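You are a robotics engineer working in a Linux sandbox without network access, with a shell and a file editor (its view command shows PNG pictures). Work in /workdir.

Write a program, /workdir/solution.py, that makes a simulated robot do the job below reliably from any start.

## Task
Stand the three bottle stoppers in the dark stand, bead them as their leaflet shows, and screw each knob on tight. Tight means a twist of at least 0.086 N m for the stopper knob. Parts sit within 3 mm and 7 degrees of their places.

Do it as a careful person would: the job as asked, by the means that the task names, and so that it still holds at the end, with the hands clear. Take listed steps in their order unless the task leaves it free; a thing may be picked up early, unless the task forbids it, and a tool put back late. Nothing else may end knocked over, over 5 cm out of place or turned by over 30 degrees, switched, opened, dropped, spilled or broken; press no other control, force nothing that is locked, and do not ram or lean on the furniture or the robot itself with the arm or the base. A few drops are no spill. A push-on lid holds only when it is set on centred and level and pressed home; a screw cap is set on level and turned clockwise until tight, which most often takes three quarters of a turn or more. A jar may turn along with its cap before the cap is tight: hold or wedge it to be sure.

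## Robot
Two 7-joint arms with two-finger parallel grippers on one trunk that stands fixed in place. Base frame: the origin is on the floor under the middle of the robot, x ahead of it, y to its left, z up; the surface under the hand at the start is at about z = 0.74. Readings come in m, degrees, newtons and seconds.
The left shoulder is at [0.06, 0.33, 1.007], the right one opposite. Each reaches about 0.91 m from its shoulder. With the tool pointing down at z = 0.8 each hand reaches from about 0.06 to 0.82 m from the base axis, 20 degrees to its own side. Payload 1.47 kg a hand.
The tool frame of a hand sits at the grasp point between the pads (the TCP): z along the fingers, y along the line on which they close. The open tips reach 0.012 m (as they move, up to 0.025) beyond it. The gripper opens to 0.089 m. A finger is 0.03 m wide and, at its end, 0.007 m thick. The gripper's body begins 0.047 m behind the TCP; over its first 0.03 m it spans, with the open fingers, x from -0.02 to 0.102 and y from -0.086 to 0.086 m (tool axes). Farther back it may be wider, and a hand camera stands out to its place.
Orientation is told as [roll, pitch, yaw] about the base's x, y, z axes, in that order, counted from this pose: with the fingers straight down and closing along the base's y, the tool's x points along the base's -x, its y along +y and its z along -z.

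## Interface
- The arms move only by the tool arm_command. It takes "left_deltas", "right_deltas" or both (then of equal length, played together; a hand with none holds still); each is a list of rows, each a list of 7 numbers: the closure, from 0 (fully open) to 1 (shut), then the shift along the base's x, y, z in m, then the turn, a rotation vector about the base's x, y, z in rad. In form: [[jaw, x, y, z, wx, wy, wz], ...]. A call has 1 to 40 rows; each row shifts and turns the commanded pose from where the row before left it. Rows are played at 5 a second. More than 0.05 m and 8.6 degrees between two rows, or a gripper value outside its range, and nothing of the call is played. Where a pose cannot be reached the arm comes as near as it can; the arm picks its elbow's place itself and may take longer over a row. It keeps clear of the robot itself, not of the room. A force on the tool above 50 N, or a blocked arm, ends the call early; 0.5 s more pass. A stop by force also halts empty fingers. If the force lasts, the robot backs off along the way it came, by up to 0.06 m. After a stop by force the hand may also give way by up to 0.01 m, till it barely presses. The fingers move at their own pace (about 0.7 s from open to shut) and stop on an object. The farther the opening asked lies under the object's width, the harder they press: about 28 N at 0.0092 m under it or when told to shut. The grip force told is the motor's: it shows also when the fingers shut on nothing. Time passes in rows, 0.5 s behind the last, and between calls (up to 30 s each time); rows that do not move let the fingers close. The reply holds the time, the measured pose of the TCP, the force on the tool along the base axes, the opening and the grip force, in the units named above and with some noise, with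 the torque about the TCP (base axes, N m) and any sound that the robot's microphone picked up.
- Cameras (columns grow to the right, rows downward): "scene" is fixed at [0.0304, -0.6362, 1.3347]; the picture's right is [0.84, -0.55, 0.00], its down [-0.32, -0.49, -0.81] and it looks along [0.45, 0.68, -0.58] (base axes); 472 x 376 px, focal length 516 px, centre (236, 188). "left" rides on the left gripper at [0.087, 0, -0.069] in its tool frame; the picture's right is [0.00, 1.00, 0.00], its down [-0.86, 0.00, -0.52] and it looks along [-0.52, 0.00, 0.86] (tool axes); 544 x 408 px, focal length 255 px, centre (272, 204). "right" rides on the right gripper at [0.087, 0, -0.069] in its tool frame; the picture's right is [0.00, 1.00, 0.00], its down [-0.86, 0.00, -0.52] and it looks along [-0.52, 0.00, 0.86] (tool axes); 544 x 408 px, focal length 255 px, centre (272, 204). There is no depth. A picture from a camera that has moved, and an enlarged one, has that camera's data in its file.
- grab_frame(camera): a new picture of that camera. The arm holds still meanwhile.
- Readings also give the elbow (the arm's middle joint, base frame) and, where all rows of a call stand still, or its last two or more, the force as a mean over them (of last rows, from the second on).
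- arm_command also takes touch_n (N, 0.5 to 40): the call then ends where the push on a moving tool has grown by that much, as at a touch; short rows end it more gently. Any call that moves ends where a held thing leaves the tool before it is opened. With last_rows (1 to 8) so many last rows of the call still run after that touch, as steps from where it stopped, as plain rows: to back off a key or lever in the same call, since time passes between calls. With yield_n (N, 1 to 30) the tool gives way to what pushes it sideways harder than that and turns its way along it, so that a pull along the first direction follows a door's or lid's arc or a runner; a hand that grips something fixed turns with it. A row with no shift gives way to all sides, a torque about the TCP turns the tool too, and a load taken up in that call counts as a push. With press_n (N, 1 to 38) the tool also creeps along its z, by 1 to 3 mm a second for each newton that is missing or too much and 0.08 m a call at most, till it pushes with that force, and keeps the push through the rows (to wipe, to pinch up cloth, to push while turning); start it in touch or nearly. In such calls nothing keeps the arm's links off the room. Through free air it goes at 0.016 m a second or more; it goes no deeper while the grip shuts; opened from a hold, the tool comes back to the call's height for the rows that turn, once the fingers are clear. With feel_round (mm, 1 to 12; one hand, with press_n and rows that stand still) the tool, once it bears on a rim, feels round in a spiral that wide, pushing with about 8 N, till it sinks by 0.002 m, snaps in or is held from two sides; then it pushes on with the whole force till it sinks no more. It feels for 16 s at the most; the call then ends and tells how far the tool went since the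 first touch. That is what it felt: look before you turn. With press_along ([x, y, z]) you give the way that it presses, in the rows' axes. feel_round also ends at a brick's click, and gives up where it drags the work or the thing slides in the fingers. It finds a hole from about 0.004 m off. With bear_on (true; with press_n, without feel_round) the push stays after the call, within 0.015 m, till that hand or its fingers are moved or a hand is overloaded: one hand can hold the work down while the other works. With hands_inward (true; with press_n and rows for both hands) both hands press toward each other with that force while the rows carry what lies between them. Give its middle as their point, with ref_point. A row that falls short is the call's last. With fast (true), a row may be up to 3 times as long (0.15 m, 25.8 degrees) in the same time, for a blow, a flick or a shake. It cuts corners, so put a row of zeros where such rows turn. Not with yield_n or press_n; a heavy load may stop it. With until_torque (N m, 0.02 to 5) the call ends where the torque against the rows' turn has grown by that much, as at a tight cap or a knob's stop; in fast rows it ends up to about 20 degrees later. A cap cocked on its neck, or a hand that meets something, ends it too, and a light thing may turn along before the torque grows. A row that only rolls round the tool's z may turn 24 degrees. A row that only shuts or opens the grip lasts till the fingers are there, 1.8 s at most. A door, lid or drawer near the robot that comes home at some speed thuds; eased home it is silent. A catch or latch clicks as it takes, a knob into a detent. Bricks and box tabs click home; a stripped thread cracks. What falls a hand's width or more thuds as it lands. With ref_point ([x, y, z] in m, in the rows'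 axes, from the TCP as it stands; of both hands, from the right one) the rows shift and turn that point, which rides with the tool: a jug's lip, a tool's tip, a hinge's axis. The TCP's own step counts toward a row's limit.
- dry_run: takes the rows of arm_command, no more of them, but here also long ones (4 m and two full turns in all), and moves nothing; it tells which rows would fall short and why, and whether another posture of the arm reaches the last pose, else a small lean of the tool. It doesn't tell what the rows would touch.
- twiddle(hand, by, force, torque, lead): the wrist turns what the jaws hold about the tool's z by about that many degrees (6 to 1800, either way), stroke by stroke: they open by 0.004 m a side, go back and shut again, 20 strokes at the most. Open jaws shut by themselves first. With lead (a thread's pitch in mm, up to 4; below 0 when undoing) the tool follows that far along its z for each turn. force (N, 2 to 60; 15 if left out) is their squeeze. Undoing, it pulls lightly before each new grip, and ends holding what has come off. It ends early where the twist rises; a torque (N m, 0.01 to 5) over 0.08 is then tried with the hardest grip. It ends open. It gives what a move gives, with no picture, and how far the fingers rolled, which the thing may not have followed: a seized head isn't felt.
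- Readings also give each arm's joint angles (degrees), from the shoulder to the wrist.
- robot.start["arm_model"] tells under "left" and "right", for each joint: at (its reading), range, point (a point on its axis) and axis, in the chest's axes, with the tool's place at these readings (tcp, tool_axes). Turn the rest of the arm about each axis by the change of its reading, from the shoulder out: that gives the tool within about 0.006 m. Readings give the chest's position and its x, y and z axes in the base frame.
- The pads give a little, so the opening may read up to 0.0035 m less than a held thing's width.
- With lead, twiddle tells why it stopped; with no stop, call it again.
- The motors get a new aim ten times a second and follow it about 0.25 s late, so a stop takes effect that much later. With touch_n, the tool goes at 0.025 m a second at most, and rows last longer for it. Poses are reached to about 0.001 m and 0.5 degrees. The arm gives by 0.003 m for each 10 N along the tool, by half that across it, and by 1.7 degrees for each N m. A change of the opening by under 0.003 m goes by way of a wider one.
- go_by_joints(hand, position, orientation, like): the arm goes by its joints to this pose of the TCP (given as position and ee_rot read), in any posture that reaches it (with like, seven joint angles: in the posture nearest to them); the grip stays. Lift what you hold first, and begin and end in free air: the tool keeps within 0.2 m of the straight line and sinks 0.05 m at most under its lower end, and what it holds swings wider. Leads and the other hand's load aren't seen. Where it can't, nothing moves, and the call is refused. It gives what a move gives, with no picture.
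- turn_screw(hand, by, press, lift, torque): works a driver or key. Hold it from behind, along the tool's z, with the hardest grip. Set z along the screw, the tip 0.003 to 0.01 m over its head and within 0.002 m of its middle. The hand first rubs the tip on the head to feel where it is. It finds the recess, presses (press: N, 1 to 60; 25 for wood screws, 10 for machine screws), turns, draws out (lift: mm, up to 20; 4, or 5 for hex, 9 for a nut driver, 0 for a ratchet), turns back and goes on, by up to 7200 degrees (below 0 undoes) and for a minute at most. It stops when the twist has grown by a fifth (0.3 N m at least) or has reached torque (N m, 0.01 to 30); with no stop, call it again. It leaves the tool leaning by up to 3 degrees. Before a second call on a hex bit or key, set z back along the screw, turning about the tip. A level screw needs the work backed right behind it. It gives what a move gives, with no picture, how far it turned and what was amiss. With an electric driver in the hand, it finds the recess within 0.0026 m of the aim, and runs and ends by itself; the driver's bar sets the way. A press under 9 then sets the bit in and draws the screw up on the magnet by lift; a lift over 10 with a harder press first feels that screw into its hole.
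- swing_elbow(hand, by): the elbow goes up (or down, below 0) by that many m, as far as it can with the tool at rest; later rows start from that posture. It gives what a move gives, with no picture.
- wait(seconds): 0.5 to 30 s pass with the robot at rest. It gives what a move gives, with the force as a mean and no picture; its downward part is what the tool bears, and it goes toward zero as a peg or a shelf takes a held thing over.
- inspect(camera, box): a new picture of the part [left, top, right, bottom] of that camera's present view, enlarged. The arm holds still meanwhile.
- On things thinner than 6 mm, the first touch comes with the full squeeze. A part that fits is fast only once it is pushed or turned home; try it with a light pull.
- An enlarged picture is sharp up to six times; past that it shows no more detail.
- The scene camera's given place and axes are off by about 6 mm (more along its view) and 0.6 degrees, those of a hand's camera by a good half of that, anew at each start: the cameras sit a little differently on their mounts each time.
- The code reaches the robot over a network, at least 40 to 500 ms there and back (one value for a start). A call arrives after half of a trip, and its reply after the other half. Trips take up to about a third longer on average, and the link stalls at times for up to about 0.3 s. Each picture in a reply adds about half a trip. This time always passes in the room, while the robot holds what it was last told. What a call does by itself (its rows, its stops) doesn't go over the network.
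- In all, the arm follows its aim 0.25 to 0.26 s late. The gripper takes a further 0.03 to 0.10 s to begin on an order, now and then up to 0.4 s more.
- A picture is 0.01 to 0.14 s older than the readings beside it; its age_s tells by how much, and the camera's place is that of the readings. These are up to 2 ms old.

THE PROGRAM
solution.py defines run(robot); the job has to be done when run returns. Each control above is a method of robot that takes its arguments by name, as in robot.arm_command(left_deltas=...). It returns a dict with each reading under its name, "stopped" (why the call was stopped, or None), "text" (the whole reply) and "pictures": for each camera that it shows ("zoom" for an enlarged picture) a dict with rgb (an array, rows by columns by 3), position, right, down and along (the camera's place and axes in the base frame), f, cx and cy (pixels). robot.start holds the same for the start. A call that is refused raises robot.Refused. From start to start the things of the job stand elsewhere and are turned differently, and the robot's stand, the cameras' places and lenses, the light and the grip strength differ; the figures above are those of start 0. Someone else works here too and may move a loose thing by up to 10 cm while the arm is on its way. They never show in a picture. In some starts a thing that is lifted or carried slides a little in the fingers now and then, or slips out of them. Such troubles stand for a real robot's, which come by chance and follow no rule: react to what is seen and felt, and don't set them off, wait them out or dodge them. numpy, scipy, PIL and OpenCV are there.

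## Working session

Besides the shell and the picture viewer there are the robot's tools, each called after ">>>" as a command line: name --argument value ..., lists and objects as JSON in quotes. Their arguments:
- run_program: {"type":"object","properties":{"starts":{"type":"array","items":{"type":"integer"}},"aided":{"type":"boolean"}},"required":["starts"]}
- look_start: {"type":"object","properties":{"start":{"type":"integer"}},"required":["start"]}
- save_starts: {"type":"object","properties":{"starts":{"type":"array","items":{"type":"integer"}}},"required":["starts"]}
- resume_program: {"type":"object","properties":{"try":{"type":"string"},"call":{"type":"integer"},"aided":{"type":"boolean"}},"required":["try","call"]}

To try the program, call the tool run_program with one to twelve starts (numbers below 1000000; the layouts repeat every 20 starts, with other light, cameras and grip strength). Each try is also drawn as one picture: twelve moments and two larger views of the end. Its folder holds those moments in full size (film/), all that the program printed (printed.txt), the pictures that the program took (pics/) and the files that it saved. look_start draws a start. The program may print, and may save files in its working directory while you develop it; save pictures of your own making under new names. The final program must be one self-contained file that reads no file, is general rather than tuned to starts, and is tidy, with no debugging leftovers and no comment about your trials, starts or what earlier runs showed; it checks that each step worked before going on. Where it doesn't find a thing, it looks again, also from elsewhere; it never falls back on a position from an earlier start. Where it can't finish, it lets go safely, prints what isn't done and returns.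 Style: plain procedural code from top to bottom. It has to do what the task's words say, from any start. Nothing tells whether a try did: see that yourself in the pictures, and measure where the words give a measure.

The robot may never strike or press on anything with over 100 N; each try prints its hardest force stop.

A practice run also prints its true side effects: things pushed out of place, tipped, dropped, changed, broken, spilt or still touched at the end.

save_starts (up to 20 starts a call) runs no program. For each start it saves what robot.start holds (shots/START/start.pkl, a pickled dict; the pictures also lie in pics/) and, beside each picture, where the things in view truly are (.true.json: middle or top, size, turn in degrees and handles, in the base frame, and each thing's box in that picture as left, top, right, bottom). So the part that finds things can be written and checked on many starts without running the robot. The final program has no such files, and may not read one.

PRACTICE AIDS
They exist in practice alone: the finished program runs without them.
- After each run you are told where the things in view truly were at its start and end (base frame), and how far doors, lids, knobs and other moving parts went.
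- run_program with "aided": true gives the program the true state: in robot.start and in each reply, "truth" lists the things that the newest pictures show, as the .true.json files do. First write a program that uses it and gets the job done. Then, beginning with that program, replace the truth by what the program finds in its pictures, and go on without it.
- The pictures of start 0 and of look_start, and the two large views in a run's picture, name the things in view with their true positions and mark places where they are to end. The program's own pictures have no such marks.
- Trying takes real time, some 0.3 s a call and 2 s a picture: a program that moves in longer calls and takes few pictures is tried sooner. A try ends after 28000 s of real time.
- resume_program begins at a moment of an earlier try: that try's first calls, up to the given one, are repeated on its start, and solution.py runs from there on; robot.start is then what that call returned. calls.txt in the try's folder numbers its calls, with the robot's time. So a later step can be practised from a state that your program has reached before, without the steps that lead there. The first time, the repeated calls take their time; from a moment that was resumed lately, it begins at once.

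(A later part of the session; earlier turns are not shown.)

>>> run_program --starts '[143,148,157,142,152,158,146,156]' --aided true

```text
start 143: the program ran to its end; ended at 1318 s after 887 calls; force stops 0; side effects: stopper is still touched; stopper knob2 is still touched; picture: runs/024_start143/film.png
truly, at the start (base frame, m): dark stopper stand middle [0.414, 0.0, 0.766], turned -34.0 degrees; bottle stopper middle [0.605, 0.023, 0.807], turned -80.0 degrees; gold disc bead middle [0.507, 0.184, 0.754], turned -13.0 degrees; blue ball bead middle [0.612, 0.135, 0.75], turned -21.0 degrees; gold disc bead middle [0.543, 0.081, 0.745], turned 133.0 degrees; white ball bead middle [0.555, -0.182, 0.747], turned 67.0 degrees; bottle stopper middle [0.614, -0.028, 0.807], turned -80.0 degrees; white ball bead middle [0.654, 0.268, 0.747], turned -68.0 degrees; orange ball bead middle [0.34, -0.226, 0.762], turned 104.0 degrees; white ball bead middle [0.548, 0.018, 0.747], turned 97.0 degrees; bottle stopper middle [0.623, -0.079, 0.807], turned -80.0 degrees; green ring bead middle [0.339, -0.115, 0.751], turned -166.0 degrees; gold disc bead middle [0.398, 0.111, 0.745], turned -88.0 degrees; red barrel bead middle [0.394, -0.058, 0.75], turned 19.0 degrees; gold disc bead middle [0.415, -0.274, 0.745], turned 73.0 degrees; stopper knob middle [0.655, -0.167, 0.748], turned 64.0 degrees
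truly, at the end (base frame, m): dark stopper stand middle [0.412, 0.0, 0.766], turned -34.0 degrees; bottle stopper middle [0.364, 0.032, 0.807], turned -79.0 degrees; gold disc bead middle [0.459, -0.033, 0.855], turned -4.0 degrees; blue ball bead middle [0.364, 0.032, 0.826], turned -3.0 degrees; gold disc bead middle [0.363, 0.032, 0.811], turned -142.0 degrees; white ball bead middle [0.412, -0.001, 0.813], turned 72.0 degrees; bottle stopper middle [0.412, 0.0, 0.807], turned -77.0 degrees; white ball bead middle [0.412, 0.0, 0.853], turned -71.0 degrees; orange ball bead middle [0.412, -0.001, 0.833], turned 84.0 degrees; white ball bead middle [0.364, 0.032, 0.853], turned 97.0 degrees; bottle stopper middle [0.46, -0.033, 0.807], turned -78.0 degrees; green ring bead middle [0.46, -0.032, 0.812], turned 106.0 degrees; gold disc bead middle [0.46, -0.032, 0.823], turned -91.0 degrees; red barrel bead middle [0.46, -0.032, 0.839], turned 85.0 degrees; gold disc bead middle [0.363, 0.032, 0.841], turned 74.0 degrees; stopper knob middle [0.364, 0.032, 0.868], turned 89.0 degrees
knob on stopper 2: the thread did not catch
knob on stopper 2: it found no way there; nothing moved
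knob on stopper 2: it found no way there; nothing moved
knob on stopper 2: it found no way there; nothing moved
knob on stopper 2: it found no way there; nothing moved
Not done: knob on stopper 2, knob on stopper 3
letting go: it found no way there; nothing moved
letting go: it found no way there; nothing moved
letting go: it found no way there; nothing moved
letting go: it found no way there; nothing moved
letting go: it found no way there; nothing moved
time 1317.6 calls 878 real 2533 MB 324

start 148: the program ran to its end; ended at 1684 s after 1058 calls; force stops 0; side effects: none; picture: runs/024_start148/film.png
truly, at the start (base frame, m): dark stopper stand middle [0.45, 0.058, 0.766], turned -91.0 degrees; bottle stopper middle [0.55, 0.114, 0.807], turned -73.0 degrees; gold disc bead middle [0.26, 0.245, 0.745], turned 96.0 degrees; blue ball bead middle [0.508, -0.203, 0.75], turned -163.0 degrees; gold disc bead middle [0.635, 0.237, 0.745], turned -137.0 degrees; white ball bead middle [0.33, 0.027, 0.747], turned 39.0 degrees; bottle stopper middle [0.566, 0.064, 0.807], turned -73.0 degrees; white ball bead middle [0.283, 0.04, 0.747], turned -72.0 degrees; orange ball bead middle [0.434, -0.203, 0.753], turned -68.0 degrees; white ball bead middle [0.259, 0.208, 0.747], turned -73.0 degrees; bottle stopper middle [0.581, 0.014, 0.807], turned -73.0 degrees; green ring bead middle [0.307, -0.099, 0.746], turned 70.0 degrees; gold disc bead middle [0.358, 0.349, 0.745], turned -129.0 degrees; red barrel bead middle [0.369, 0.104, 0.751], turned 102.0 degrees; gold disc bead middle [0.658, -0.078, 0.745], turned 16.0 degrees; stopper knob middle [0.602, -0.097, 0.749], turned -82.0 degrees
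truly, at the end (base frame, m): dark stopper stand middle [0.447, 0.058, 0.766], turned -92.0 degrees; bottle stopper middle [0.449, 0.116, 0.807], turned -75.0 degrees; gold disc bead middle [0.445, 0.0, 0.855], turned 92.0 degrees; blue ball bead middle [0.448, 0.116, 0.826], turned -169.0 degrees; gold disc bead middle [0.445, 0.001, 0.823], turned 125.0 degrees; white ball bead middle [0.446, 0.058, 0.853], turned 36.0 degrees; bottle stopper middle [0.447, 0.058, 0.807], turned -76.0 degrees; white ball bead middle [0.447, 0.059, 0.813], turned -75.0 degrees; orange ball bead middle [0.446, 0.057, 0.833], turned -61.0 degrees; white ball bead middle [0.449, 0.116, 0.853], turned -47.0 degrees; bottle stopper middle [0.445, 0.0, 0.807], turned -75.0 degrees; green ring bead middle [0.445, 0.0, 0.812], turned 71.0 degrees; gold disc bead middle [0.448, 0.116, 0.811], turned -123.0 degrees; red barrel bead middle [0.445, 0.001, 0.839], turned 99.0 degrees; gold disc bead middle [0.448, 0.116, 0.841], turned 15.0 degrees; stopper knob middle [0.445, 0.0, 0.868], turned -3.0 degrees
time 1683.7 calls 1058 real 3544 MB 318

start 157: the program ran to its end; ended at 977 s after 619 calls; force stops 0; side effects: stopper is still touched; stopper knob2 is still touched; picture: runs/024_start157/film.png
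truly, at the start (base frame, m): dark stopper stand middle [0.457, -0.027, 0.766], turned -89.0 degrees; bottle stopper middle [0.6, 0.052, 0.807], turned -92.0 degrees; gold disc bead middle [0.564, 0.116, 0.745], turned -33.0 degrees; blue ball bead middle [0.449, -0.178, 0.759], turned 37.0 degrees; gold disc bead middle [0.563, 0.243, 0.745], turned -88.0 degrees; white ball bead middle [0.389, -0.061, 0.747], turned -128.0 degrees; bottle stopper middle [0.598, 0.0, 0.807], turned -92.0 degrees; white ball bead middle [0.381, 0.018, 0.747], turned -2.0 degrees; orange ball bead middle [0.291, -0.086, 0.753], turned 69.0 degrees; white ball bead middle [0.347, -0.024, 0.747], turned 122.0 degrees; bottle stopper middle [0.596, -0.052, 0.807], turned -92.0 degrees; green ring bead middle [0.525, -0.082, 0.746], turned -180.0 degrees; gold disc bead middle [0.366, 0.074, 0.745], turned 96.0 degrees; red barrel bead middle [0.3, -0.271, 0.751], turned -131.0 degrees; gold disc bead middle [0.371, -0.278, 0.745], turned 122.0 degrees; stopper knob middle [0.438, -0.256, 0.749], turned -10.0 degrees
truly, at the end (base frame, m): dark stopper stand middle [0.456, -0.027, 0.766], turned -88.0 degrees; bottle stopper middle [0.454, 0.031, 0.807], turned -93.0 degrees; gold disc bead middle [0.457, -0.085, 0.823], turned -13.0 degrees; blue ball bead middle [0.454, 0.031, 0.826], turned 21.0 degrees; gold disc bead middle [0.457, -0.085, 0.855], turned -87.0 degrees; white ball bead middle [0.456, -0.027, 0.853], turned -125.0 degrees; bottle stopper middle [0.456, -0.027, 0.807], turned -93.0 degrees; white ball bead middle [0.457, -0.027, 0.813], turned -28.0 degrees; orange ball bead middle [0.456, -0.027, 0.833], turned 84.0 degrees; white ball bead middle [0.455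, 0.03, 0.853], turned 119.0 degrees; bottle stopper middle [0.457, -0.085, 0.807], turned -92.0 degrees; green ring bead middle [0.457, -0.084, 0.812], turned 180.0 degrees; gold disc bead middle [0.454, 0.031, 0.811], turned 90.0 degrees; red barrel bead middle [0.458, -0.085, 0.839], turned -109.0 degrees; gold disc bead middle [0.454, 0.03, 0.841], turned 123.0 degrees; stopper knob middle [0.489, 0.284, 0.748], turned 77.0 degrees
knob on stopper 1: the thread did not catch
knob on stopper 1: it found no way there; nothing moved
knob on stopper 1: it found no way there; nothing moved
knob on stopper 1: it found no way there; nothing moved
knob on stopper 1: it found no way there; nothing moved
Not done: knob on stopper 1, knob on stopper 2, knob on stopper 3
letting go: it found no way there; nothing moved
letting go: it found no way there; nothing moved
letting go: it found no way there; nothing moved
letting go: it found no way there; nothing moved
letting go: it found no way there; nothing moved
time 976.7 calls 610 real 1625 MB 315

start 142: the program ran to its end; ended at 1533 s after 1048 calls; force stops 0; side effects: none; picture: runs/024_start142/film.png
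truly, at the start (base frame, m): dark stopper stand middle [0.5, 0.049, 0.766], turned -92.0 degrees; bottle stopper middle [0.652, 0.122, 0.807], turned -88.0 degrees; gold disc bead middle [0.581, 0.33, 0.745], turned -61.0 degrees; blue ball bead middle [0.393, -0.169, 0.759], turned 152.0 degrees; gold disc bead middle [0.427, 0.01, 0.745], turned 37.0 degrees; white ball bead middle [0.326, 0.03, 0.747], turned 65.0 degrees; bottle stopper middle [0.654, 0.07, 0.807], turned -88.0 degrees; white ball bead middle [0.286, 0.027, 0.747], turned 148.0 degrees; orange ball bead middle [0.653, -0.067, 0.753], turned -97.0 degrees; white ball bead middle [0.45, 0.339, 0.747], turned -123.0 degrees; bottle stopper middle [0.656, 0.018, 0.807], turned -88.0 degrees; green ring bead middle [0.463, -0.185, 0.755], turned -21.0 degrees; gold disc bead middle [0.431, 0.21, 0.754], turned -101.0 degrees; red barrel bead middle [0.424, 0.134, 0.751], turned 166.0 degrees; gold disc bead middle [0.359, 0.081, 0.745], turned 84.0 degrees; stopper knob middle [0.401, 0.074, 0.748], turned -142.0 degrees
truly, at the end (base frame, m): dark stopper stand middle [0.498, 0.05, 0.766], turned -92.0 degrees; bottle stopper middle [0.499, 0.108, 0.807], turned -92.0 degrees; gold disc bead middle [0.495, -0.008, 0.823], turned -88.0 degrees; blue ball bead middle [0.499, 0.108, 0.826], turned 138.0 degrees; gold disc bead middle [0.495, -0.008, 0.855], turned 29.0 degrees; white ball bead middle [0.498, 0.05, 0.813], turned 75.0 degrees; bottle stopper middle [0.497, 0.05, 0.807], turned -87.0 degrees; white ball bead middle [0.498, 0.05, 0.853], turned 148.0 degrees; orange ball bead middle [0.498, 0.05, 0.833], turned -72.0 degrees; white ball bead middle [0.499, 0.108, 0.853], turned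 -125.0 degrees; bottle stopper middle [0.495, -0.008, 0.807], turned -91.0 degrees; green ring bead middle [0.495, -0.008, 0.812], turned 66.0 degrees; gold disc bead middle [0.499, 0.108, 0.841], turned -104.0 degrees; red barrel bead middle [0.495, -0.008, 0.839], turned 164.0 degrees; gold disc bead middle [0.499, 0.108, 0.811], turned 101.0 degrees; stopper knob middle [0.497, 0.05, 0.868], turned -109.0 degrees
green bead on stopper 3: the green is not where it should be
time 1532.6 calls 1048 real 3476 MB 315

start 152: the program ran to its end; ended at 1510 s after 1011 calls; force stops 0; side effects: none; picture: runs/024_start152/film.png
truly, at the start (base frame, m): dark stopper stand middle [0.509, 0.054, 0.766], turned -93.0 degrees; bottle stopper middle [0.641, 0.159, 0.807], turned -88.0 degrees; gold disc bead middle [0.382, 0.019, 0.745], turned 67.0 degrees; blue ball bead middle [0.559, -0.088, 0.75], turned -91.0 degrees; gold disc bead middle [0.32, 0.332, 0.745], turned -93.0 degrees; white ball bead middle [0.427, 0.117, 0.747], turned -39.0 degrees; bottle stopper middle [0.643, 0.107, 0.807], turned -88.0 degrees; white ball bead middle [0.348, 0.266, 0.747], turned 28.0 degrees; orange ball bead middle [0.505, -0.161, 0.762], turned 49.0 degrees; white ball bead middle [0.338, 0.094, 0.747], turned 17.0 degrees; bottle stopper middle [0.644, 0.055, 0.807], turned -88.0 degrees; green ring bead middle [0.318, -0.208, 0.746], turned 98.0 degrees; gold disc bead middle [0.311, 0.133, 0.745], turned 23.0 degrees; red barrel bead middle [0.321, -0.05, 0.751], turned -71.0 degrees; gold disc bead middle [0.389, 0.067, 0.745], turned 126.0 degrees; stopper knob middle [0.317, 0.018, 0.748], turned -149.0 degrees
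truly, at the end (base frame, m): dark stopper stand middle [0.507, 0.055, 0.766], turned -93.0 degrees; bottle stopper middle [0.51, 0.114, 0.807], turned -84.0 degrees; gold disc bead middle [0.51, 0.114, 0.811], turned 70.0 degrees; blue ball bead middle [0.51, 0.113, 0.826], turned -92.0 degrees; gold disc bead middle [0.51, 0.114, 0.841], turned -81.0 degrees; white ball bead middle [0.51, 0.114, 0.853], turned -64.0 degrees; bottle stopper middle [0.507, 0.055, 0.807], turned -89.0 degrees; white ball bead middle [0.507, 0.056, 0.813], turned 37.0 degrees; orange ball bead middle [0.507, 0.056, 0.833], turned 43.0 degrees; white ball bead middle [0.507, 0.056, 0.853], turned 10.0 degrees; bottle stopper middle [0.504, -0.002, 0.807], turned -90.0 degrees; green ring bead middle [0.504, -0.003, 0.812], turned 101.0 degrees; gold disc bead middle [0.503, -0.002, 0.855], turned 17.0 degrees; red barrel bead middle [0.503, -0.002, 0.839], turned -78.0 degrees; gold disc bead middle [0.504, -0.002, 0.823], turned 117.0 degrees; stopper knob middle [0.504, -0.002, 0.868], turned -93.0 degrees
time 1510.0 calls 1011 real 3376 MB 315

start 158: the program ran to its end; ended at 1203 s after 722 calls; force stops 0; side effects: none; picture: runs/024_start158/film.png
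truly, at the start (base frame, m): dark stopper stand middle [0.506, 0.09, 0.766], turned 80.0 degrees; bottle stopper middle [0.61, 0.156, 0.807], turned -97.0 degrees; gold disc bead middle [0.367, 0.294, 0.745], turned 178.0 degrees; blue ball bead middle [0.474, -0.172, 0.75], turned 169.0 degrees; gold disc bead middle [0.321, 0.012, 0.745], turned 88.0 degrees; white ball bead middle [0.343, 0.124, 0.747], turned -50.0 degrees; bottle stopper middle [0.604, 0.104, 0.807], turned -97.0 degrees; white ball bead middle [0.674, 0.216, 0.747], turned 12.0 degrees; orange ball bead middle [0.42, 0.126, 0.753], turned 5.0 degrees; white ball bead middle [0.314, 0.237, 0.747], turned 57.0 degrees; bottle stopper middle [0.597, 0.053, 0.807], turned -97.0 degrees; green ring bead middle [0.652, -0.123, 0.746], turned -135.0 degrees; gold disc bead middle [0.334, 0.382, 0.745], turned 3.0 degrees; red barrel bead middle [0.334, 0.068, 0.751], turned 96.0 degrees; gold disc bead middle [0.368, -0.182, 0.745], turned -161.0 degrees; stopper knob middle [0.627, -0.042, 0.748], turned -107.0 degrees
truly, at the end (base frame, m): dark stopper stand middle [0.503, 0.092, 0.766], turned 81.0 degrees; bottle stopper middle [0.512, 0.149, 0.807], turned -106.0 degrees; gold disc bead middle [0.512, 0.149, 0.811], turned 170.0 degrees; blue ball bead middle [0.511, 0.149, 0.826], turned 179.0 degrees; gold disc bead middle [0.511, 0.149, 0.841], turned 86.0 degrees; white ball bead middle [0.502, 0.092, 0.853], turned -30.0 degrees; bottle stopper middle [0.502, 0.092, 0.807], turned -101.0 degrees; white ball bead middle [0.502, 0.093, 0.813], turned -22.0 degrees; orange ball bead middle [0.502, 0.092, 0.833], turned 43.0 degrees; white ball bead middle [0.512, 0.149, 0.853],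 turned 57.0 degrees; bottle stopper middle [0.493, 0.035, 0.807], turned -100.0 degrees; green ring bead middle [0.493, 0.035, 0.812], turned -86.0 degrees; gold disc bead middle [0.334, 0.382, 0.745], turned 3.0 degrees; red barrel bead middle [0.492, 0.035, 0.839], turned 156.0 degrees; gold disc bead middle [0.492, 0.035, 0.823], turned -154.0 degrees; stopper knob middle [0.627, -0.042, 0.748], turned -107.0 degrees
red bead on stopper 3: the red is not where it should be
gold bead on stopper 3: it is not where it was seen
gold bead on stopper 3: none was found
gold bead on stopper 3: none was found
gold bead on stopper 3: none was found
gold bead on stopper 3: none was found
Not done: gold bead on stopper 3, knob on stopper 1, knob on stopper 2, knob on stopper 3
time 1202.6 calls 722 real 1770 MB 343

start 146: the program ran to its end; ended at 2174 s after 1338 calls; force stops 0; side effects: none; picture: runs/024_start146/film.png
truly, at the start (base frame, m): dark stopper stand middle [0.322, -0.019, 0.766], turned 0.0 degrees; bottle stopper middle [0.467, 0.015, 0.807], turned -82.0 degrees; gold disc bead middle [0.54, 0.126, 0.745], turned 82.0 degrees; blue ball bead middle [0.581, -0.191, 0.75], turned 127.0 degrees; gold disc bead middle [0.398, -0.133, 0.745], turned 57.0 degrees; white ball bead middle [0.365, -0.32, 0.747], turned -144.0 degrees; bottle stopper middle [0.475, -0.037, 0.807], turned -82.0 degrees; white ball bead middle [0.343, 0.065, 0.756], turned -75.0 degrees; orange ball bead middle [0.318, -0.088, 0.753], turned 81.0 degrees; white ball bead middle [0.376, -0.078, 0.747], turned 178.0 degrees; bottle stopper middle [0.482, -0.088, 0.807], turned -82.0 degrees; green ring bead middle [0.559, -0.141, 0.746], turned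 135.0 degrees; gold disc bead middle [0.329, 0.12, 0.754], turned 15.0 degrees; red barrel bead middle [0.502, -0.317, 0.751], turned 132.0 degrees; gold disc bead middle [0.223, -0.107, 0.745], turned -112.0 degrees; stopper knob middle [0.306, -0.252, 0.757], turned -177.0 degrees
truly, at the end (base frame, m): dark stopper stand middle [0.324, -0.018, 0.766], turned 0.0 degrees; bottle stopper middle [0.382, -0.017, 0.807], turned -84.0 degrees; gold disc bead middle [0.382, -0.018, 0.811], turned 88.0 degrees; blue ball bead middle [0.382, -0.018, 0.826], turned 110.0 degrees; gold disc bead middle [0.265, -0.017, 0.823], turned 52.0 degrees; white ball bead middle [0.324, -0.019, 0.813], turned 155.0 degrees; bottle stopper middle [0.324, -0.018, 0.807], turned -76.0 degrees; white ball bead middle [0.382, -0.018, 0.853], turned -121.0 degrees; orange ball bead middle [0.324, -0.018, 0.833], turned 72.0 degrees; white ball bead middle [0.325, -0.018, 0.853], turned 173.0 degrees; bottle stopper middle [0.265, -0.018, 0.807], turned -76.0 degrees; green ring bead middle [0.265, -0.017, 0.812], turned 130.0 degrees; gold disc bead middle [0.382, -0.018, 0.841], turned -46.0 degrees; red barrel bead middle [0.265, -0.018, 0.839], turned 145.0 degrees; gold disc bead middle [0.265, -0.018, 0.855], turned -113.0 degrees; stopper knob middle [0.382, -0.017, 0.868], turned -68.0 degrees
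knob on stopper 2: it does not go onto the rod
knob on stopper 2: the thread did not catch
time 2173.5 calls 1338 real 4808 MB 338

start 156: the program ran to its end; ended at 1860 s after 1117 calls; force stops 0; side effects: none; picture: runs/024_start156/film.png
truly, at the start (base frame, m): dark stopper stand middle [0.357, 0.129, 0.766], turned 11.0 degrees; bottle stopper middle [0.509, 0.133, 0.807], turned -90.0 degrees; gold disc bead middle [0.324, 0.045, 0.745], turned 110.0 degrees; blue ball bead middle [0.214, -0.147, 0.75], turned -23.0 degrees; gold disc bead middle [0.322, 0.281, 0.754], turned 68.0 degrees; white ball bead middle [0.283, 0.043, 0.747], turned -162.0 degrees; bottle stopper middle [0.51, 0.081, 0.807], turned -90.0 degrees; white ball bead middle [0.228, 0.201, 0.747], turned 33.0 degrees; orange ball bead middle [0.431, -0.13, 0.762], turned 7.0 degrees; white ball bead middle [0.414, 0.368, 0.747], turned -82.0 degrees; bottle stopper middle [0.51, 0.029, 0.807], turned -90.0 degrees; green ring bead middle [0.37, -0.132, 0.755], turned 179.0 degrees; gold disc bead middle [0.573, 0.162, 0.745], turned 7.0 degrees; red barrel bead middle [0.209, 0.044, 0.751], turned 157.0 degrees; gold disc bead middle [0.387, -0.022, 0.745], turned -29.0 degrees; stopper knob middle [0.367, 0.023, 0.748], turned 39.0 degrees
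truly, at the end (base frame, m): dark stopper stand middle [0.359, 0.131, 0.766], turned 12.0 degrees; bottle stopper middle [0.415, 0.142, 0.807], turned -88.0 degrees; gold disc bead middle [0.415, 0.142, 0.811], turned 84.0 degrees; blue ball bead middle [0.415, 0.142, 0.826], turned -64.0 degrees; gold disc bead middle [0.302, 0.119, 0.855], turned 115.0 degrees; bottle stopper middle [0.359, 0.131, 0.807], turned -96.0 degrees; orange ball bead middle [0.36, 0.131, 0.833], turned 110.0 degrees; white ball bead middle [0.36, 0.131, 0.853], turned -117.0 degrees; bottle stopper middle [0.302, 0.119, 0.807], turned -95.0 degrees; green ring bead middle [0.302, 0.12, 0.812], turned 175.0 degrees; gold disc bead middle [0.416, 0.142, 0.841], turned -133.0 degrees; red barrel bead middle [0.302, 0.119, 0.839], turned 153.0 degrees; gold disc bead middle [0.302, 0.119, 0.823], turned -19.0 degrees; stopper knob middle [0.302, 0.119, 0.868], turned -145.0 degrees; stopper knob middle [0.415, 0.142, 0.868], turned 71.0 degrees; stopper knob middle [0.359, 0.131, 0.868], turned -46.0 degrees
orange bead on stopper 2: the orange is not where it should be
gold bead on stopper 1: it slipped out of the fingers
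time 1859.7 calls 1117 real 4251 MB 322
```

View /workdir/runs/024_start156/film.png

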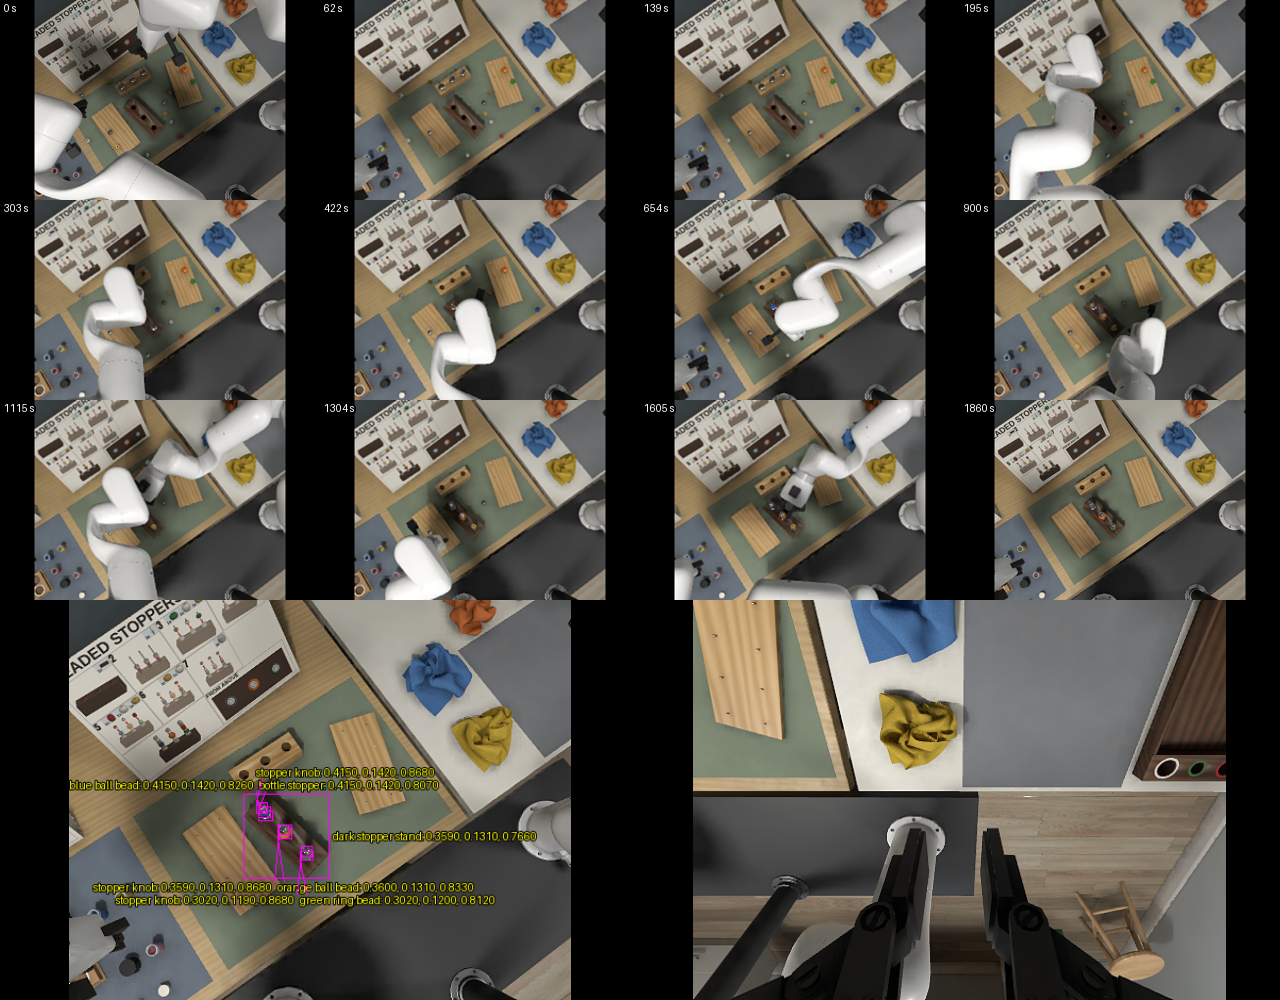

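```bash
cd /workdir; for s in 143 157; do echo $s; grep -B14 -A3 -m1 '!!' runs/024_start$s/log.txt | cut -c1-200; tail -32 runs/024_start$s/calls.txt | head -26 | cut -c1-130; done
```

```text
143
1255.5   stop hold_head {'touch_n': 1.5} row 10 (right hand) z 0.8155 F [-0.2, 0.0, 0.6]
1260.4   at over_rod left [412.  -0. 912.] yaw 269 pitch 0 cost 0.2 off [ 0.6 -0.3 -1.4] J [  3   8  42 119  -7  55 138]
1260.4   fit#146 refit_held knob p107 0.31 moved [0.5 3.  0. ] lean 1
1260.4   fit#147 find_tip rod p107 0.46 moved [0.6 1.2 0. ] lean 0 err [0.7 0.8 0. ]
1267.3   stop find_tip {'touch_n': 3} row 10 (left hand): z 0.8935 F [0.6, -0.4, 1.0]
1268.5   fit#148 refit_held knob p108 0.33 moved [ 0.2 -0.2  0. ] lean 1
1268.5   fit#149 find_tip rod p108 0.45 moved [0.1 0.1 0. ] lean 0 err [0.8 0.9 0. ]
1275.6   stop find_tip {'touch_n': 3} row 11 (left hand): z 0.8934 F [-1.2, -0.5, 0.4]
1276.8   fit#150 refit_held knob p109 0.32 moved [0.  0.1 0. ] lean 1
1276.8   fit#151 find_tip rod p109 0.46 moved [-0.1 -0.1  0. ] lean 0 err [0.7 0.8 0. ]
1284.0   stop find_tip {'touch_n': 3} row 12 (left hand): z 0.8930 F [0.6, 0.4, 0.2]
1285.1   fit#152 refit_held knob p110 0.34 moved [-0.2  0.1  0. ] lean 2
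1285.1   fit#153 find_tip rod p110 0.45 moved [0.1 0.1 0. ] lean 0 err [0.8 0.9 0. ]
1292.5   stop find_tip {'touch_n': 3} row 12 (left hand): z 0.8913 F [-0.7, -0.1, -1.0]
1302.1 !!  knob on stopper 2 the thread did not catch ['start_thread']
1311.5 == letting go MB 324 real 2504
847 1278.0 s arm_command
848 1279.0 s arm_command
849 1280.0 s arm_command
850 1281.0 s arm_command
851 1284.0 s arm_command
852 1285.1 s arm_command
853 1285.2 s inspect
854 1286.4 s arm_command
855 1287.5 s arm_command
856 1288.5 s arm_command
857 1289.5 s arm_command
858 1292.5 s arm_command
859 1300.1 s arm_command
860 1302.1 s arm_command
861 1302.2 s dry_run
862 1308.0 s arm_command
863 1308.2 s dry_run
864 1309.2 s arm_command
865 1309.3 s dry_run
866 1310.3 s arm_command
867 1310.5 s dry_run
868 1311.5 s arm_command
869 1311.7 s dry_run
870 1312.7 s arm_command
871 1312.9 s dry_run
872 1313.9 s arm_command
157
 862.7   fit#118 rest_pose white p84 0.16 moved [-0.3  0.4 -0.4] lean 69
 862.7   fit#120 rest_pose knob p84 0.40 moved [-0. -0. -0.] lean 1
 876.2   at fetch left [595. 193. 798.] yaw 240 pitch 0 cost 9.3 off [1.1 0.2 1. ] J [ 18  28  -4 108   3  44  72]
 877.1   fit#121 grip knob p85 0.38 moved [ 0.4 -0.3  0. ] lean 0
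 902.7   fit#122 find_stopper rod p86 0.34 moved [ 0.5 -0.4  0. ] lean 0 err [ 0.1 -1.3  0. ]
 909.9   at hold_head right [406.  39. 843.] yaw -9 pitch -55 cost 3.6 off [ 2.9  0.9 -0.9] J [ 21  24  46 129 -89  67 -41]
 924.2   stop hold_head {'touch_n': 1.5} row 10 (right hand) z 0.8180 F [0.3, -0.4, 0.1]
 929.9   at over_rod left [454.  30. 912.] yaw 280 pitch 0 cost 3.0 off [-0.2  0.2  0.4] J [  4  10  35 116  -7  56 142]
 929.9   fit#123 refit_held knob p87 0.29 moved [-0.6  0.3  0. ] lean 1
 929.9   fit#124 find_tip rod p87 0.46 moved [-0.3 -1.7  0. ] lean 0 err [-0.2 -2.   0. ]
 938.2   stop find_tip {'touch_n': 3} row 12 (left hand): z 0.8929 F [0.9, -0.5, -0.5]
 939.5   fit#125 refit_held knob p88 0.29 moved [ 0.6 -0.2  0. ] lean 1
 939.5   fit#126 find_tip rod p88 0.43 moved [-0. -0.  0.] lean 0 err [-0.2 -2.   0. ]
 947.6   stop find_tip {'touch_n': 3} row 11 (left hand): z 0.8915 F [-0.3, 0.3, -3.1]
 957.4 !!  knob on stopper 1 the thread did not catch ['start_thread']
 968.5 == letting go MB 315 real 1583
579 931.5 s arm_command
580 932.6 s arm_command
581 933.8 s arm_command
582 934.9 s arm_command
583 938.2 s arm_command
584 939.5 s arm_command
585 939.7 s inspect
586 941.1 s arm_command
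587 942.3 s arm_command
588 943.4 s arm_command
589 944.5 s arm_command
590 947.6 s arm_command
591 955.3 s arm_command
592 957.4 s arm_command
593 957.8 s dry_run
594 963.5 s arm_command
595 964.0 s dry_run
596 965.2 s arm_command
597 965.7 s dry_run
598 966.9 s arm_command
599 967.4 s dry_run
600 968.5 s arm_command
601 969.0 s dry_run
602 970.2 s arm_command
603 970.7 s dry_run
604 971.8 s arm_command
```

```bash
cd /workdir && cat > my/k5.py <<'EOF'
import sys,re,glob
for f in sorted(glob.glob(f'/workdir/runs/{sys.argv[1]}*/log.txt')):
    print(f.split('/')[3]); on=False; o=''
    for l in open(f):
        if '== knob' in l: on=True; print(o); o=l.split('==')[1].split('MB')[0]
        if not on: continue
        m=re.search(r'moved \[(.*?)\] lean (\d+)(?: err \[(.*?)\])?',l); f2=lambda s:','.join(s.split()[:2])
        if 'grip knob' in l: o+=' grip'+(' e'+f2(m[3]) if m[3] else '')
        if 'at hold_head' in l: o+=' hold '+' '.join(re.search(r'(\w+) \[.*yaw (\S+) pitch (\S+)',l).groups())
        if 'at over_rod' in l: o+=' | yaw'+re.search(r'yaw (\S+)',l)[1]
        if 'refit_held knob' in l: o+=' R%s(%s'%(l.split()[5],f2(m[1]))+(' e'+f2(m[3]) if m[3] else '')+')'
        if 'find_tip rod' in l and m[3]: o+=' rod e'+f2(m[3])
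        if 'stop find_tip' in l: o+=' z'+re.search(r'z 0.8(\d+)',l)[1]
        if 'stop turn_knob' in l: o+=' [%s r%s T%s]'%(re.search(r": ([\d.]+)}",l)[1],re.search(r'row (\d+)',l)[1],','.join(re.search(r'T (\S+) (\S+) open \S+ (\S+) grip (\S+)',l).groups()))
        if 'find_knob' in l and m: o+=' K'+m[1].split()[2]
        if '!!' in l: o+=' !!'+l.split('!!')[1][20:45]
    print(o)
EOF
python my/k5.py 024 | cut -c1-520
```

```text
024_start142

 knob on stopper 1  grip hold left 279 -55 | yaw0 R0.35(-0.4,-0.4) rod e0.4,-0.1 z927 R0.33(0.3,-0.1) rod e0.4,-0.6 z903 K3.9 [0.065 r12 T-0.01,0.05,0.0243,28.0] [0.13 r8 T-0.06,0.05,0.0243,27.9] [0.13 r2 T-0.04,0.05,0.0243,27.5] K-0.9
 knob on stopper 2  grip e-1.1,0.1 hold right -5 -65 | yaw279 R0.31(-2.5,0.6 e-1.9,-0.7) rod e-1.9,0. z933 R0.32(0.5,0.3 e-2.3,0.1) rod e-1.6,0.4 z920 R0.33(0.3,-0. e-1.4,0.4) rod e-1.5,0.2 z933 R0.29(-0.2,0.2 e-2.2,0.5) rod e-1.7,0.2 z901 K2.6 [0.065 r12 T-0.03,0.01,0.0248,27.5] [0.13 r6 T-0.03,0.04,0.0245,27.8] [0.13 r3 T-0.01,0.03,0.0245,28.3] K-2.
 knob on stopper 3  grip hold right -280 -55 | yaw280 R0.28(-1.8,1.3) rod e-1.8,-0.1 z936 R0.28(0.,0.3) rod e-1.9,0.1 z907 K2.3 [0.065 r12 T-0.03,0.08,0.0246,27.7] [0.13 r7 T-0.05,0.05,0.0246,27.9] [0.13 r2 T-0.06,0.05,0.0246,28.0] K-1.8
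024_start143

 knob on stopper 1  grip e0.3,0.1 hold left 269 -55 | yaw0 R0.36(1.,0.5 e0.1,0.4) rod e-1.,1.3 z924 R0.38(-0.2,0.7 e1.,0.8) rod e0.,1.4 z897 K1.7 [0.065 r2 T-0.04,0.03,0.0242,22.5] [0.13 r7 T0.01,-0.01,0.0242,23.4] [0.13 r3 T-0.11,0.08,0.0242,23.3] K-2.
 knob on stopper 2  grip hold right -295 -65 | yaw269 R0.31(0.5,3.) rod e0.7,0.8 z935 R0.33(0.2,-0.2) rod e0.8,0.9 z934 R0.32(0.,0.1) rod e0.7,0.8 z930 R0.34(-0.2,0.1) rod e0.8,0.9 z913 !!the thread did not catch 
024_start146

 knob on stopper 1  grip e1.,-0.2 hold left 265 -55 | yaw0 R0.36(0.3,0.4 e-0.1,0.4) rod e0.1,0.5 z896 K2.9 [0.065 r12 T-0.01,0.01,0.025,28.1] [0.13 r12 T-0.01,0.02,0.0245,28.1] [0.13 r3 T-0.09,0.07,0.0245,27.9] K-1.6
 knob on stopper 2  grip hold right -260 -65 | yaw259 R0.32(0.7,-0.2) rod e1.4,-0.8 z923 R0.30(0.,0.) rod e1.5,-1. z932 R0.32(-0.,-0.6) rod e1.4,-1. z926 R0.31(0.2,0.3) rod e1.3,-1. z931 R0.31(-0.4,-0.) rod e1.4,-1.2 z930 R0.34(0.3,-0.2) rod e1.3,-1.1 z933 R0.33(-0.2,0.1) rod e1.4,-0.9 z931 R0.32(-0.1,-0.) rod e1.2,-1.1 z920 !!it does not go onto the r grip hold right -270 -65 | yaw259 R0.36(0.6,-0.9) rod e1.7,-0.6 z928 R0.35(0.2,-0.7) rod e1.8,-1. z932 R0.35(-0.1,-0.) rod e1.7,-0.9 z931 R0.36(0.2,0.4) rod e2.,-0.7
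 knob on stopper 3  grip hold right -264 -55 | yaw250 R0.30(0.4,-1.6) rod e-0.1,-1.2 z933 R0.29(0.3,-0.1) rod e-0.1,-1.3 z927 R0.30(-0.3,0.3) rod e-0.,-1.7 z931 R0.29(-0.1,-0.3) rod e0.1,-1.6 z903 K2.3 [0.065 r12 T-0.06,0.06,0.0243,28.5] [0.13 r7 T-0.03,0.02,0.0243,27.4] [0.13 r7 T-0.05,0.0,0.0246,27.6] K-2.5
024_start148

 knob on stopper 1  grip hold right 5 -55 | yaw289 R0.28(-2.1,2.) rod e-1.2,-0.3 z927 R0.28(0.4,0.3) rod e-0.9,-0. z930 R0.28(0.2,-0.5) rod e-0.8,-0.2 z928 R0.29(-0.3,0.3) rod e-0.9,-0.1 z899 K2.2 [0.065 r12 T-0.08,0.06,0.0246,28.1] [0.13 r5 T-0.05,0.04,0.0246,28.5] [0.13 r3 T-0.07,0.09,0.0246,27.4] K-1.6
 knob on stopper 2  grip hold right 0 -65 | yaw280 R0.32(-1.1,-1.) rod e-1.3,-1.5 z900 K2.3 [0.065 r12 T-0.06,0.03,0.0244,27.7] [0.13 r9 T-0.13,0.09,0.0244,28.0] [0.13 r3 T-0.07,0.08,0.0244,28.2] K-1.7
 knob on stopper 3  grip e-1.3,0.4 grip e-1.2,0. hold right -274 -55 | yaw270 R0.21(-1.3,-0.4 e-1.3,0.4) rod e-1.1,1. z895 K2.5 [0.065 r12 T-0.05,0.07,0.0246,27.6] [0.13 r7 T-0.05,0.08,0.0246,27.7] [0.13 r3 T-0.08,0.08,0.0246,27.8] K-1.
024_start152

 knob on stopper 1  grip hold right 0 -55 | yaw289 R0.32(-1.4,0.7) rod e-1.,1.2 z899 K2.2 [0.065 r12 T-0.01,0.03,0.0247,27.6] [0.13 r6 T-0.03,0.02,0.0247,27.6] [0.13 r3 T-0.04,0.02,0.0247,28.1] K-1.5
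 knob on stopper 2  grip hold right -10 -65 | yaw280 R0.31(-1.4,1.7) rod e-0.9,1.4 z906 K3.5 [0.065 r11 T-0.04,0.05,0.0243,27.9] [0.13 r6 T-0.05,0.04,0.0243,28.0] [0.13 r3 T0.01,0.05,0.0243,27.6] K-0.6
 knob on stopper 3  grip e-0.7,0.4 hold right -279 -55 | yaw280 R0.25(-1.2,2.4 e-0.3,1.2) rod e-1.8,0.9 z927 R0.26(-0.1,-0.5 e-1.2,1.) rod e-1.9,1.3 z899 K2.8 [0.065 r12 T-0.06,0.05,0.0245,28.2] [0.13 r20 T-0.06,0.09,0.0245,27.6] [0.13 r3 T-0.03,0.09,0.0245,27.9] K-1.8
024_start156

 knob on stopper 1  grip hold right -255 -55 | yaw280 R0.25(1.,0.8) rod e1.5,-0.2 z904 K3. [0.065 r12 T-0.02,0.05,0.0245,27.7] [0.13 r6 T-0.01,0.03,0.0247,27.8] [0.13 r2 T0.02,-0.02,0.0247,27.5] K-1.7
 knob on stopper 2  grip hold right -245 -65 | yaw280 R0.28(2.,-2.4) rod e2.4,0.3 z925 R0.28(-0.2,0.4) rod e1.7,0.3 z928 R0.28(-0.1,-0.2) rod e1.7,0.2 z927 R0.30(0.2,0.1) rod e2.,-0.4 z932 R0.28(0.,0.1) rod e1.9,0.1 z927 R0.29(0.3,-0.4) rod e1.9,0.1 z896 K1.8 [0.065 r2 T-0.06,0.0,0.0245,27.7] [0.13 r11 T-0.1,0.1,0.0245,28.3] [0.13 r3 T-0.07,0.08,0.0245,28.1] K-1.8
 knob on stopper 3  grip e0.4,0.4 hold left 274 -55 | yaw19 R0.39(1.,-0. e1.,0.4) rod e1.,-0.1 z900 K2.5 [0.065 r12 T-0.04,0.06,0.0251,28.0] [0.13 r5 T0.02,0.05,0.0251,28.4] [0.13 r2 T-0.05,0.06,0.0251,28.0] K-1.6
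024_start157

 knob on stopper 1  grip hold right -9 -55 | yaw280 R0.29(-0.6,0.3) rod e-0.2,-2. z929 R0.29(0.6,-0.2) rod e-0.2,-2. z915 !!the thread did not catch 
024_start158
```

```bash
cd /workdir && grep -n "survey\|!!\|calib" runs/024_start158/log.txt | cut -c1-330; grep -A14 "== gold bead on stopper 3" runs/024_start158/log.txt | tail -15 | cut -c1-180; echo; grep -B7 -A12 "slipped" runs/024_start156/log.txt | cut -c1-260
```

```text
2:  32.2 survey stand [507.  92.] 80 holder [606. 107.] wh0.72(671,216) gr0.69(653,-121) go0.68(367,293) wh0.66(343,125) go0.66(371,-182) kn0.66(529,239) bl0.62(476,-170) wh0.60(314,238) kn0.59(581,397) re0.58(334,70) kn0.50(631,-40) or0.49(422,128) go0.37(322,14) go0.34(543,457) go0.21(537,482) kn0.13(346,485)
3:  80.0 calib right [ 0.5  0.1  3.1 -2.2 -1.8  0.2] [506.   89.9 792. ] 80.5
4: 101.9 calib left [ 3.6  0.2 -4.8 -5.7 -0.7 -1.4] [505.4  89.  792. ] 80.4
5: 101.9 survey stand [505.  90.] 80 holder [605. 104.] gr0.76(651,-124) wh0.75(671,213) wh0.72(341,123) go0.71(367,292) go0.66(368,-182) bl0.65(474,-170) wh0.63(313,235) kn0.63(527,237) kn0.59(579,395) re0.57(334,66) kn0.55(629,-41) or0.52(420,126) go0.42(321,11) go0.34(541,457) go0.22(535,481) kn0.13(344,484)
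104: 642.8 !!  red bead on stopper 3 the red is not where it should be ['fetch', 'grip', 'locate']
105: 674.1 survey stand [501.  90.] 80 holder [603. 102.] kn0.63(579,395) kn0.59(527,237) wh0.57(313,234) kn0.55(625,-42) re0.36(310,-8) go0.33(541,457) go0.20(536,481)
128: 807.9 !!  gold bead on stopper 3 it is not where it was seen ['fetch']
129: 844.8 survey stand [500.  90.] 79 holder [604. 102.] kn0.58(527,236) kn0.57(580,396) kn0.55(628,-42) go0.35(542,457) go0.20(536,480)
140: 907.4 !!  gold bead on stopper 3 none was found ['fetch']
141: 945.2 survey stand [500.  90.] 80 holder [604. 101.] kn0.65(579,395) kn0.57(527,236) kn0.55(629,-42) go0.34(541,457) go0.21(535,481)
154:1007.8 !!  gold bead on stopper 3 none was found ['fetch']
155:1045.9 survey stand [501.  88.] 79 holder [604. 102.] kn0.56(629,-41) kn0.56(579,395) kn0.56(527,236) go0.35(541,457) go0.23(534,482) kn0.14(343,484)
168:1104.5 !!  gold bead on stopper 3 none was found ['fetch']
169:1139.3 survey stand [499.  89.] 80 holder [604. 101.] kn0.62(527,236) kn0.61(579,395) kn0.50(629,-42) go0.43(540,458) go0.22(534,483) kn0.12(344,484)
182:1195.0 !!  gold bead on stopper 3 none was found ['fetch']
 793.4 == gold bead on stopper 3 MB 315 real 1203
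 797.7   at look left [454. 457. 920.] yaw 179 pitch 0 cost 16.0 off [-2.   0.9  0.9] J [-26  -8   8 133   1  54 -19]
 799.9   at look left [592. 457. 920.] yaw 179 pitch 0 cost 12.0 off [-0.8  1.7  0.5] J [-26  18  14 103  -5  60 -10]
 799.9   fit#115 rest_pose gold p90 0.20 moved [-2.   3.6 -2.3] lean 56
 804.6   at look left [646. 419. 920.] yaw 159 pitch -15 cost 13.4 off [-0.8  0.1  0.4] J [-15  40  15  68 -16  88 -20]
 807.9   fit#117 rest_pose gold p92 0.10 moved [ 1.2  3.5 -2.8] lean 14
 807.9 !!  gold bead on stopper 3 it is not where it was seen ['fetch']
 844.8 survey stand [500.  90.] 79 holder [604. 102.] kn0.58(527,236) kn0.57(580,396) kn0.55(628,-42) go0.35(542,457) go0.20(536,480)
 873.7   at look left [455. 457. 920.] yaw 179 pitch 0 cost 16.0 off [ 0.3 -0.2 -0.3] J [  7  -7 -25 132  -4  55 -15]
 876.0   at look left [578. 421. 920.] yaw 134 pitch 0 cost 13.3 off [-1.   0.2 -0. ] J [  8  14 -20 108   6  59 -59]
 876.0   fit#119 rest_pose gold p102 0.25 moved [-0.   0.  -0.1] lean 28
 881.0   at look left [646. 333. 970.] yaw 129 pitch -15 cost 11.3 off [-1.   1.1 -0.5] J [ 15  34 -16  70  -2  87 -49]
 885.0   fit#121 rest_pose gold p104 0.15 moved [ 0.   0.1 -0.1] lean 13
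 894.6   at look left [573. 559. 920.] yaw 64 pitch 0 cost 16.8 off [-1.7 -0.8  0.3] J [   6   23  -35   99   14   62 -149]
 896.5   at look left [514. 434. 920.] yaw 64 pitch 0 cost 16.0 off [-0.8  0.9  0.7] J [  19    2  -32  122    1   55 -129]

 650.3   fit#83 refit_held gold p68 0.77 moved [ 0.1 -0.   0. ] lean 0 err [ 0.5 -0.1  0.3]
 650.3   fit#84 find_tip rod p68 0.21 moved [-0.6 -2.6  0. ] lean 0 err [0.4 1.  0. ]
 666.6   fit#85 check_on_rod gold p69 0.74 moved [-0.1  0.   0. ] lean 0 err [ 0.2 -0.   0. ]
 666.6 == gold bead on stopper 1 MB 317 real 984
 681.5   fit#87 rest_pose gold p71 0.77 moved [-0.  0. -0.] lean 1 err [ 2.  -0.4 -0.4]
 690.7   at fetch left [575. 162. 799.] yaw 70 pitch 0 cost 8.0 off [ 0.2  1.5 -0.3] J [  7  27  12 111  -8  43 -87]
 691.7   fit#88 grip gold p72 0.79 moved [-0.1 -0.5  0. ] lean 0 err [ 1.9 -0.9  0. ]
 700.7 !!  gold bead on stopper 1 it slipped out of the fingers ['fetch', 'grip', 'shift', 'play', 'play']
 736.5 survey stand [359. 132.] 11 holder [512.  82.] kn0.74(591,293) wh0.74(414,366) wh0.73(229,201) kn0.71(391,278) go0.70(576,161) go0.70(324,282) kn0.63(366,22) re0.41(210,42) go0.30(441,459) wh0.19(245,494) bl0.13(444,518)
 770.4   fit#90 rest_pose gold p82 0.74 moved [ 0. -0. -0.] lean 1 err [1.3 0.3 1.2]
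 779.5   at fetch left [576. 161. 799.] yaw 300 pitch 0 cost 8.8 off [ 0.1  0.8 -1.1] J [ 23  27  -5 110   4  43 135]
 780.4   fit#91 grip gold p83 0.82 moved [-0.2 -0.3  0. ] lean 0 err [ 1.1 -0.   0. ]
 801.6   at over_rod left [416. 144. 912.] yaw 149 pitch 0 cost 0.3 off [-0.7 -1.2 -0.3] J [ 25  -9   3 136   0  53  -2]
 801.6   fit#92 refit_held gold p84 0.76 moved [ 1.5 -0.   0. ] lean 0 err [ 0.7  0.2 -1.3]
 801.6   fit#93 find_tip rod p84 0.26 moved [-1.3 -2.8  0. ] lean 0 err [ 1.6 -0.4  0. ]
 809.8   stop find_tip {'touch_n': 3} row 12 (left hand): z 0.8928 F [0.3, -0.5, -0.4]
 811.1   fit#94 refit_held gold p85 0.75 moved [ 0.2 -0.3  0. ] lean 0 err [ 1.6  0.1 -1.1]
 811.1   fit#95 find_tip rod p85 0.25 moved [ 0.2 -0.2  0. ] lean 0 err [ 1.7 -0.6  0. ]
 825.2   fit#96 check_on_rod gold p86 0.77 moved [ 0.  -0.4  0. ] lean 0 err [1.8 0.  0. ]
 825.2 == white bead on stopper 2 MB 322 real 1199
```

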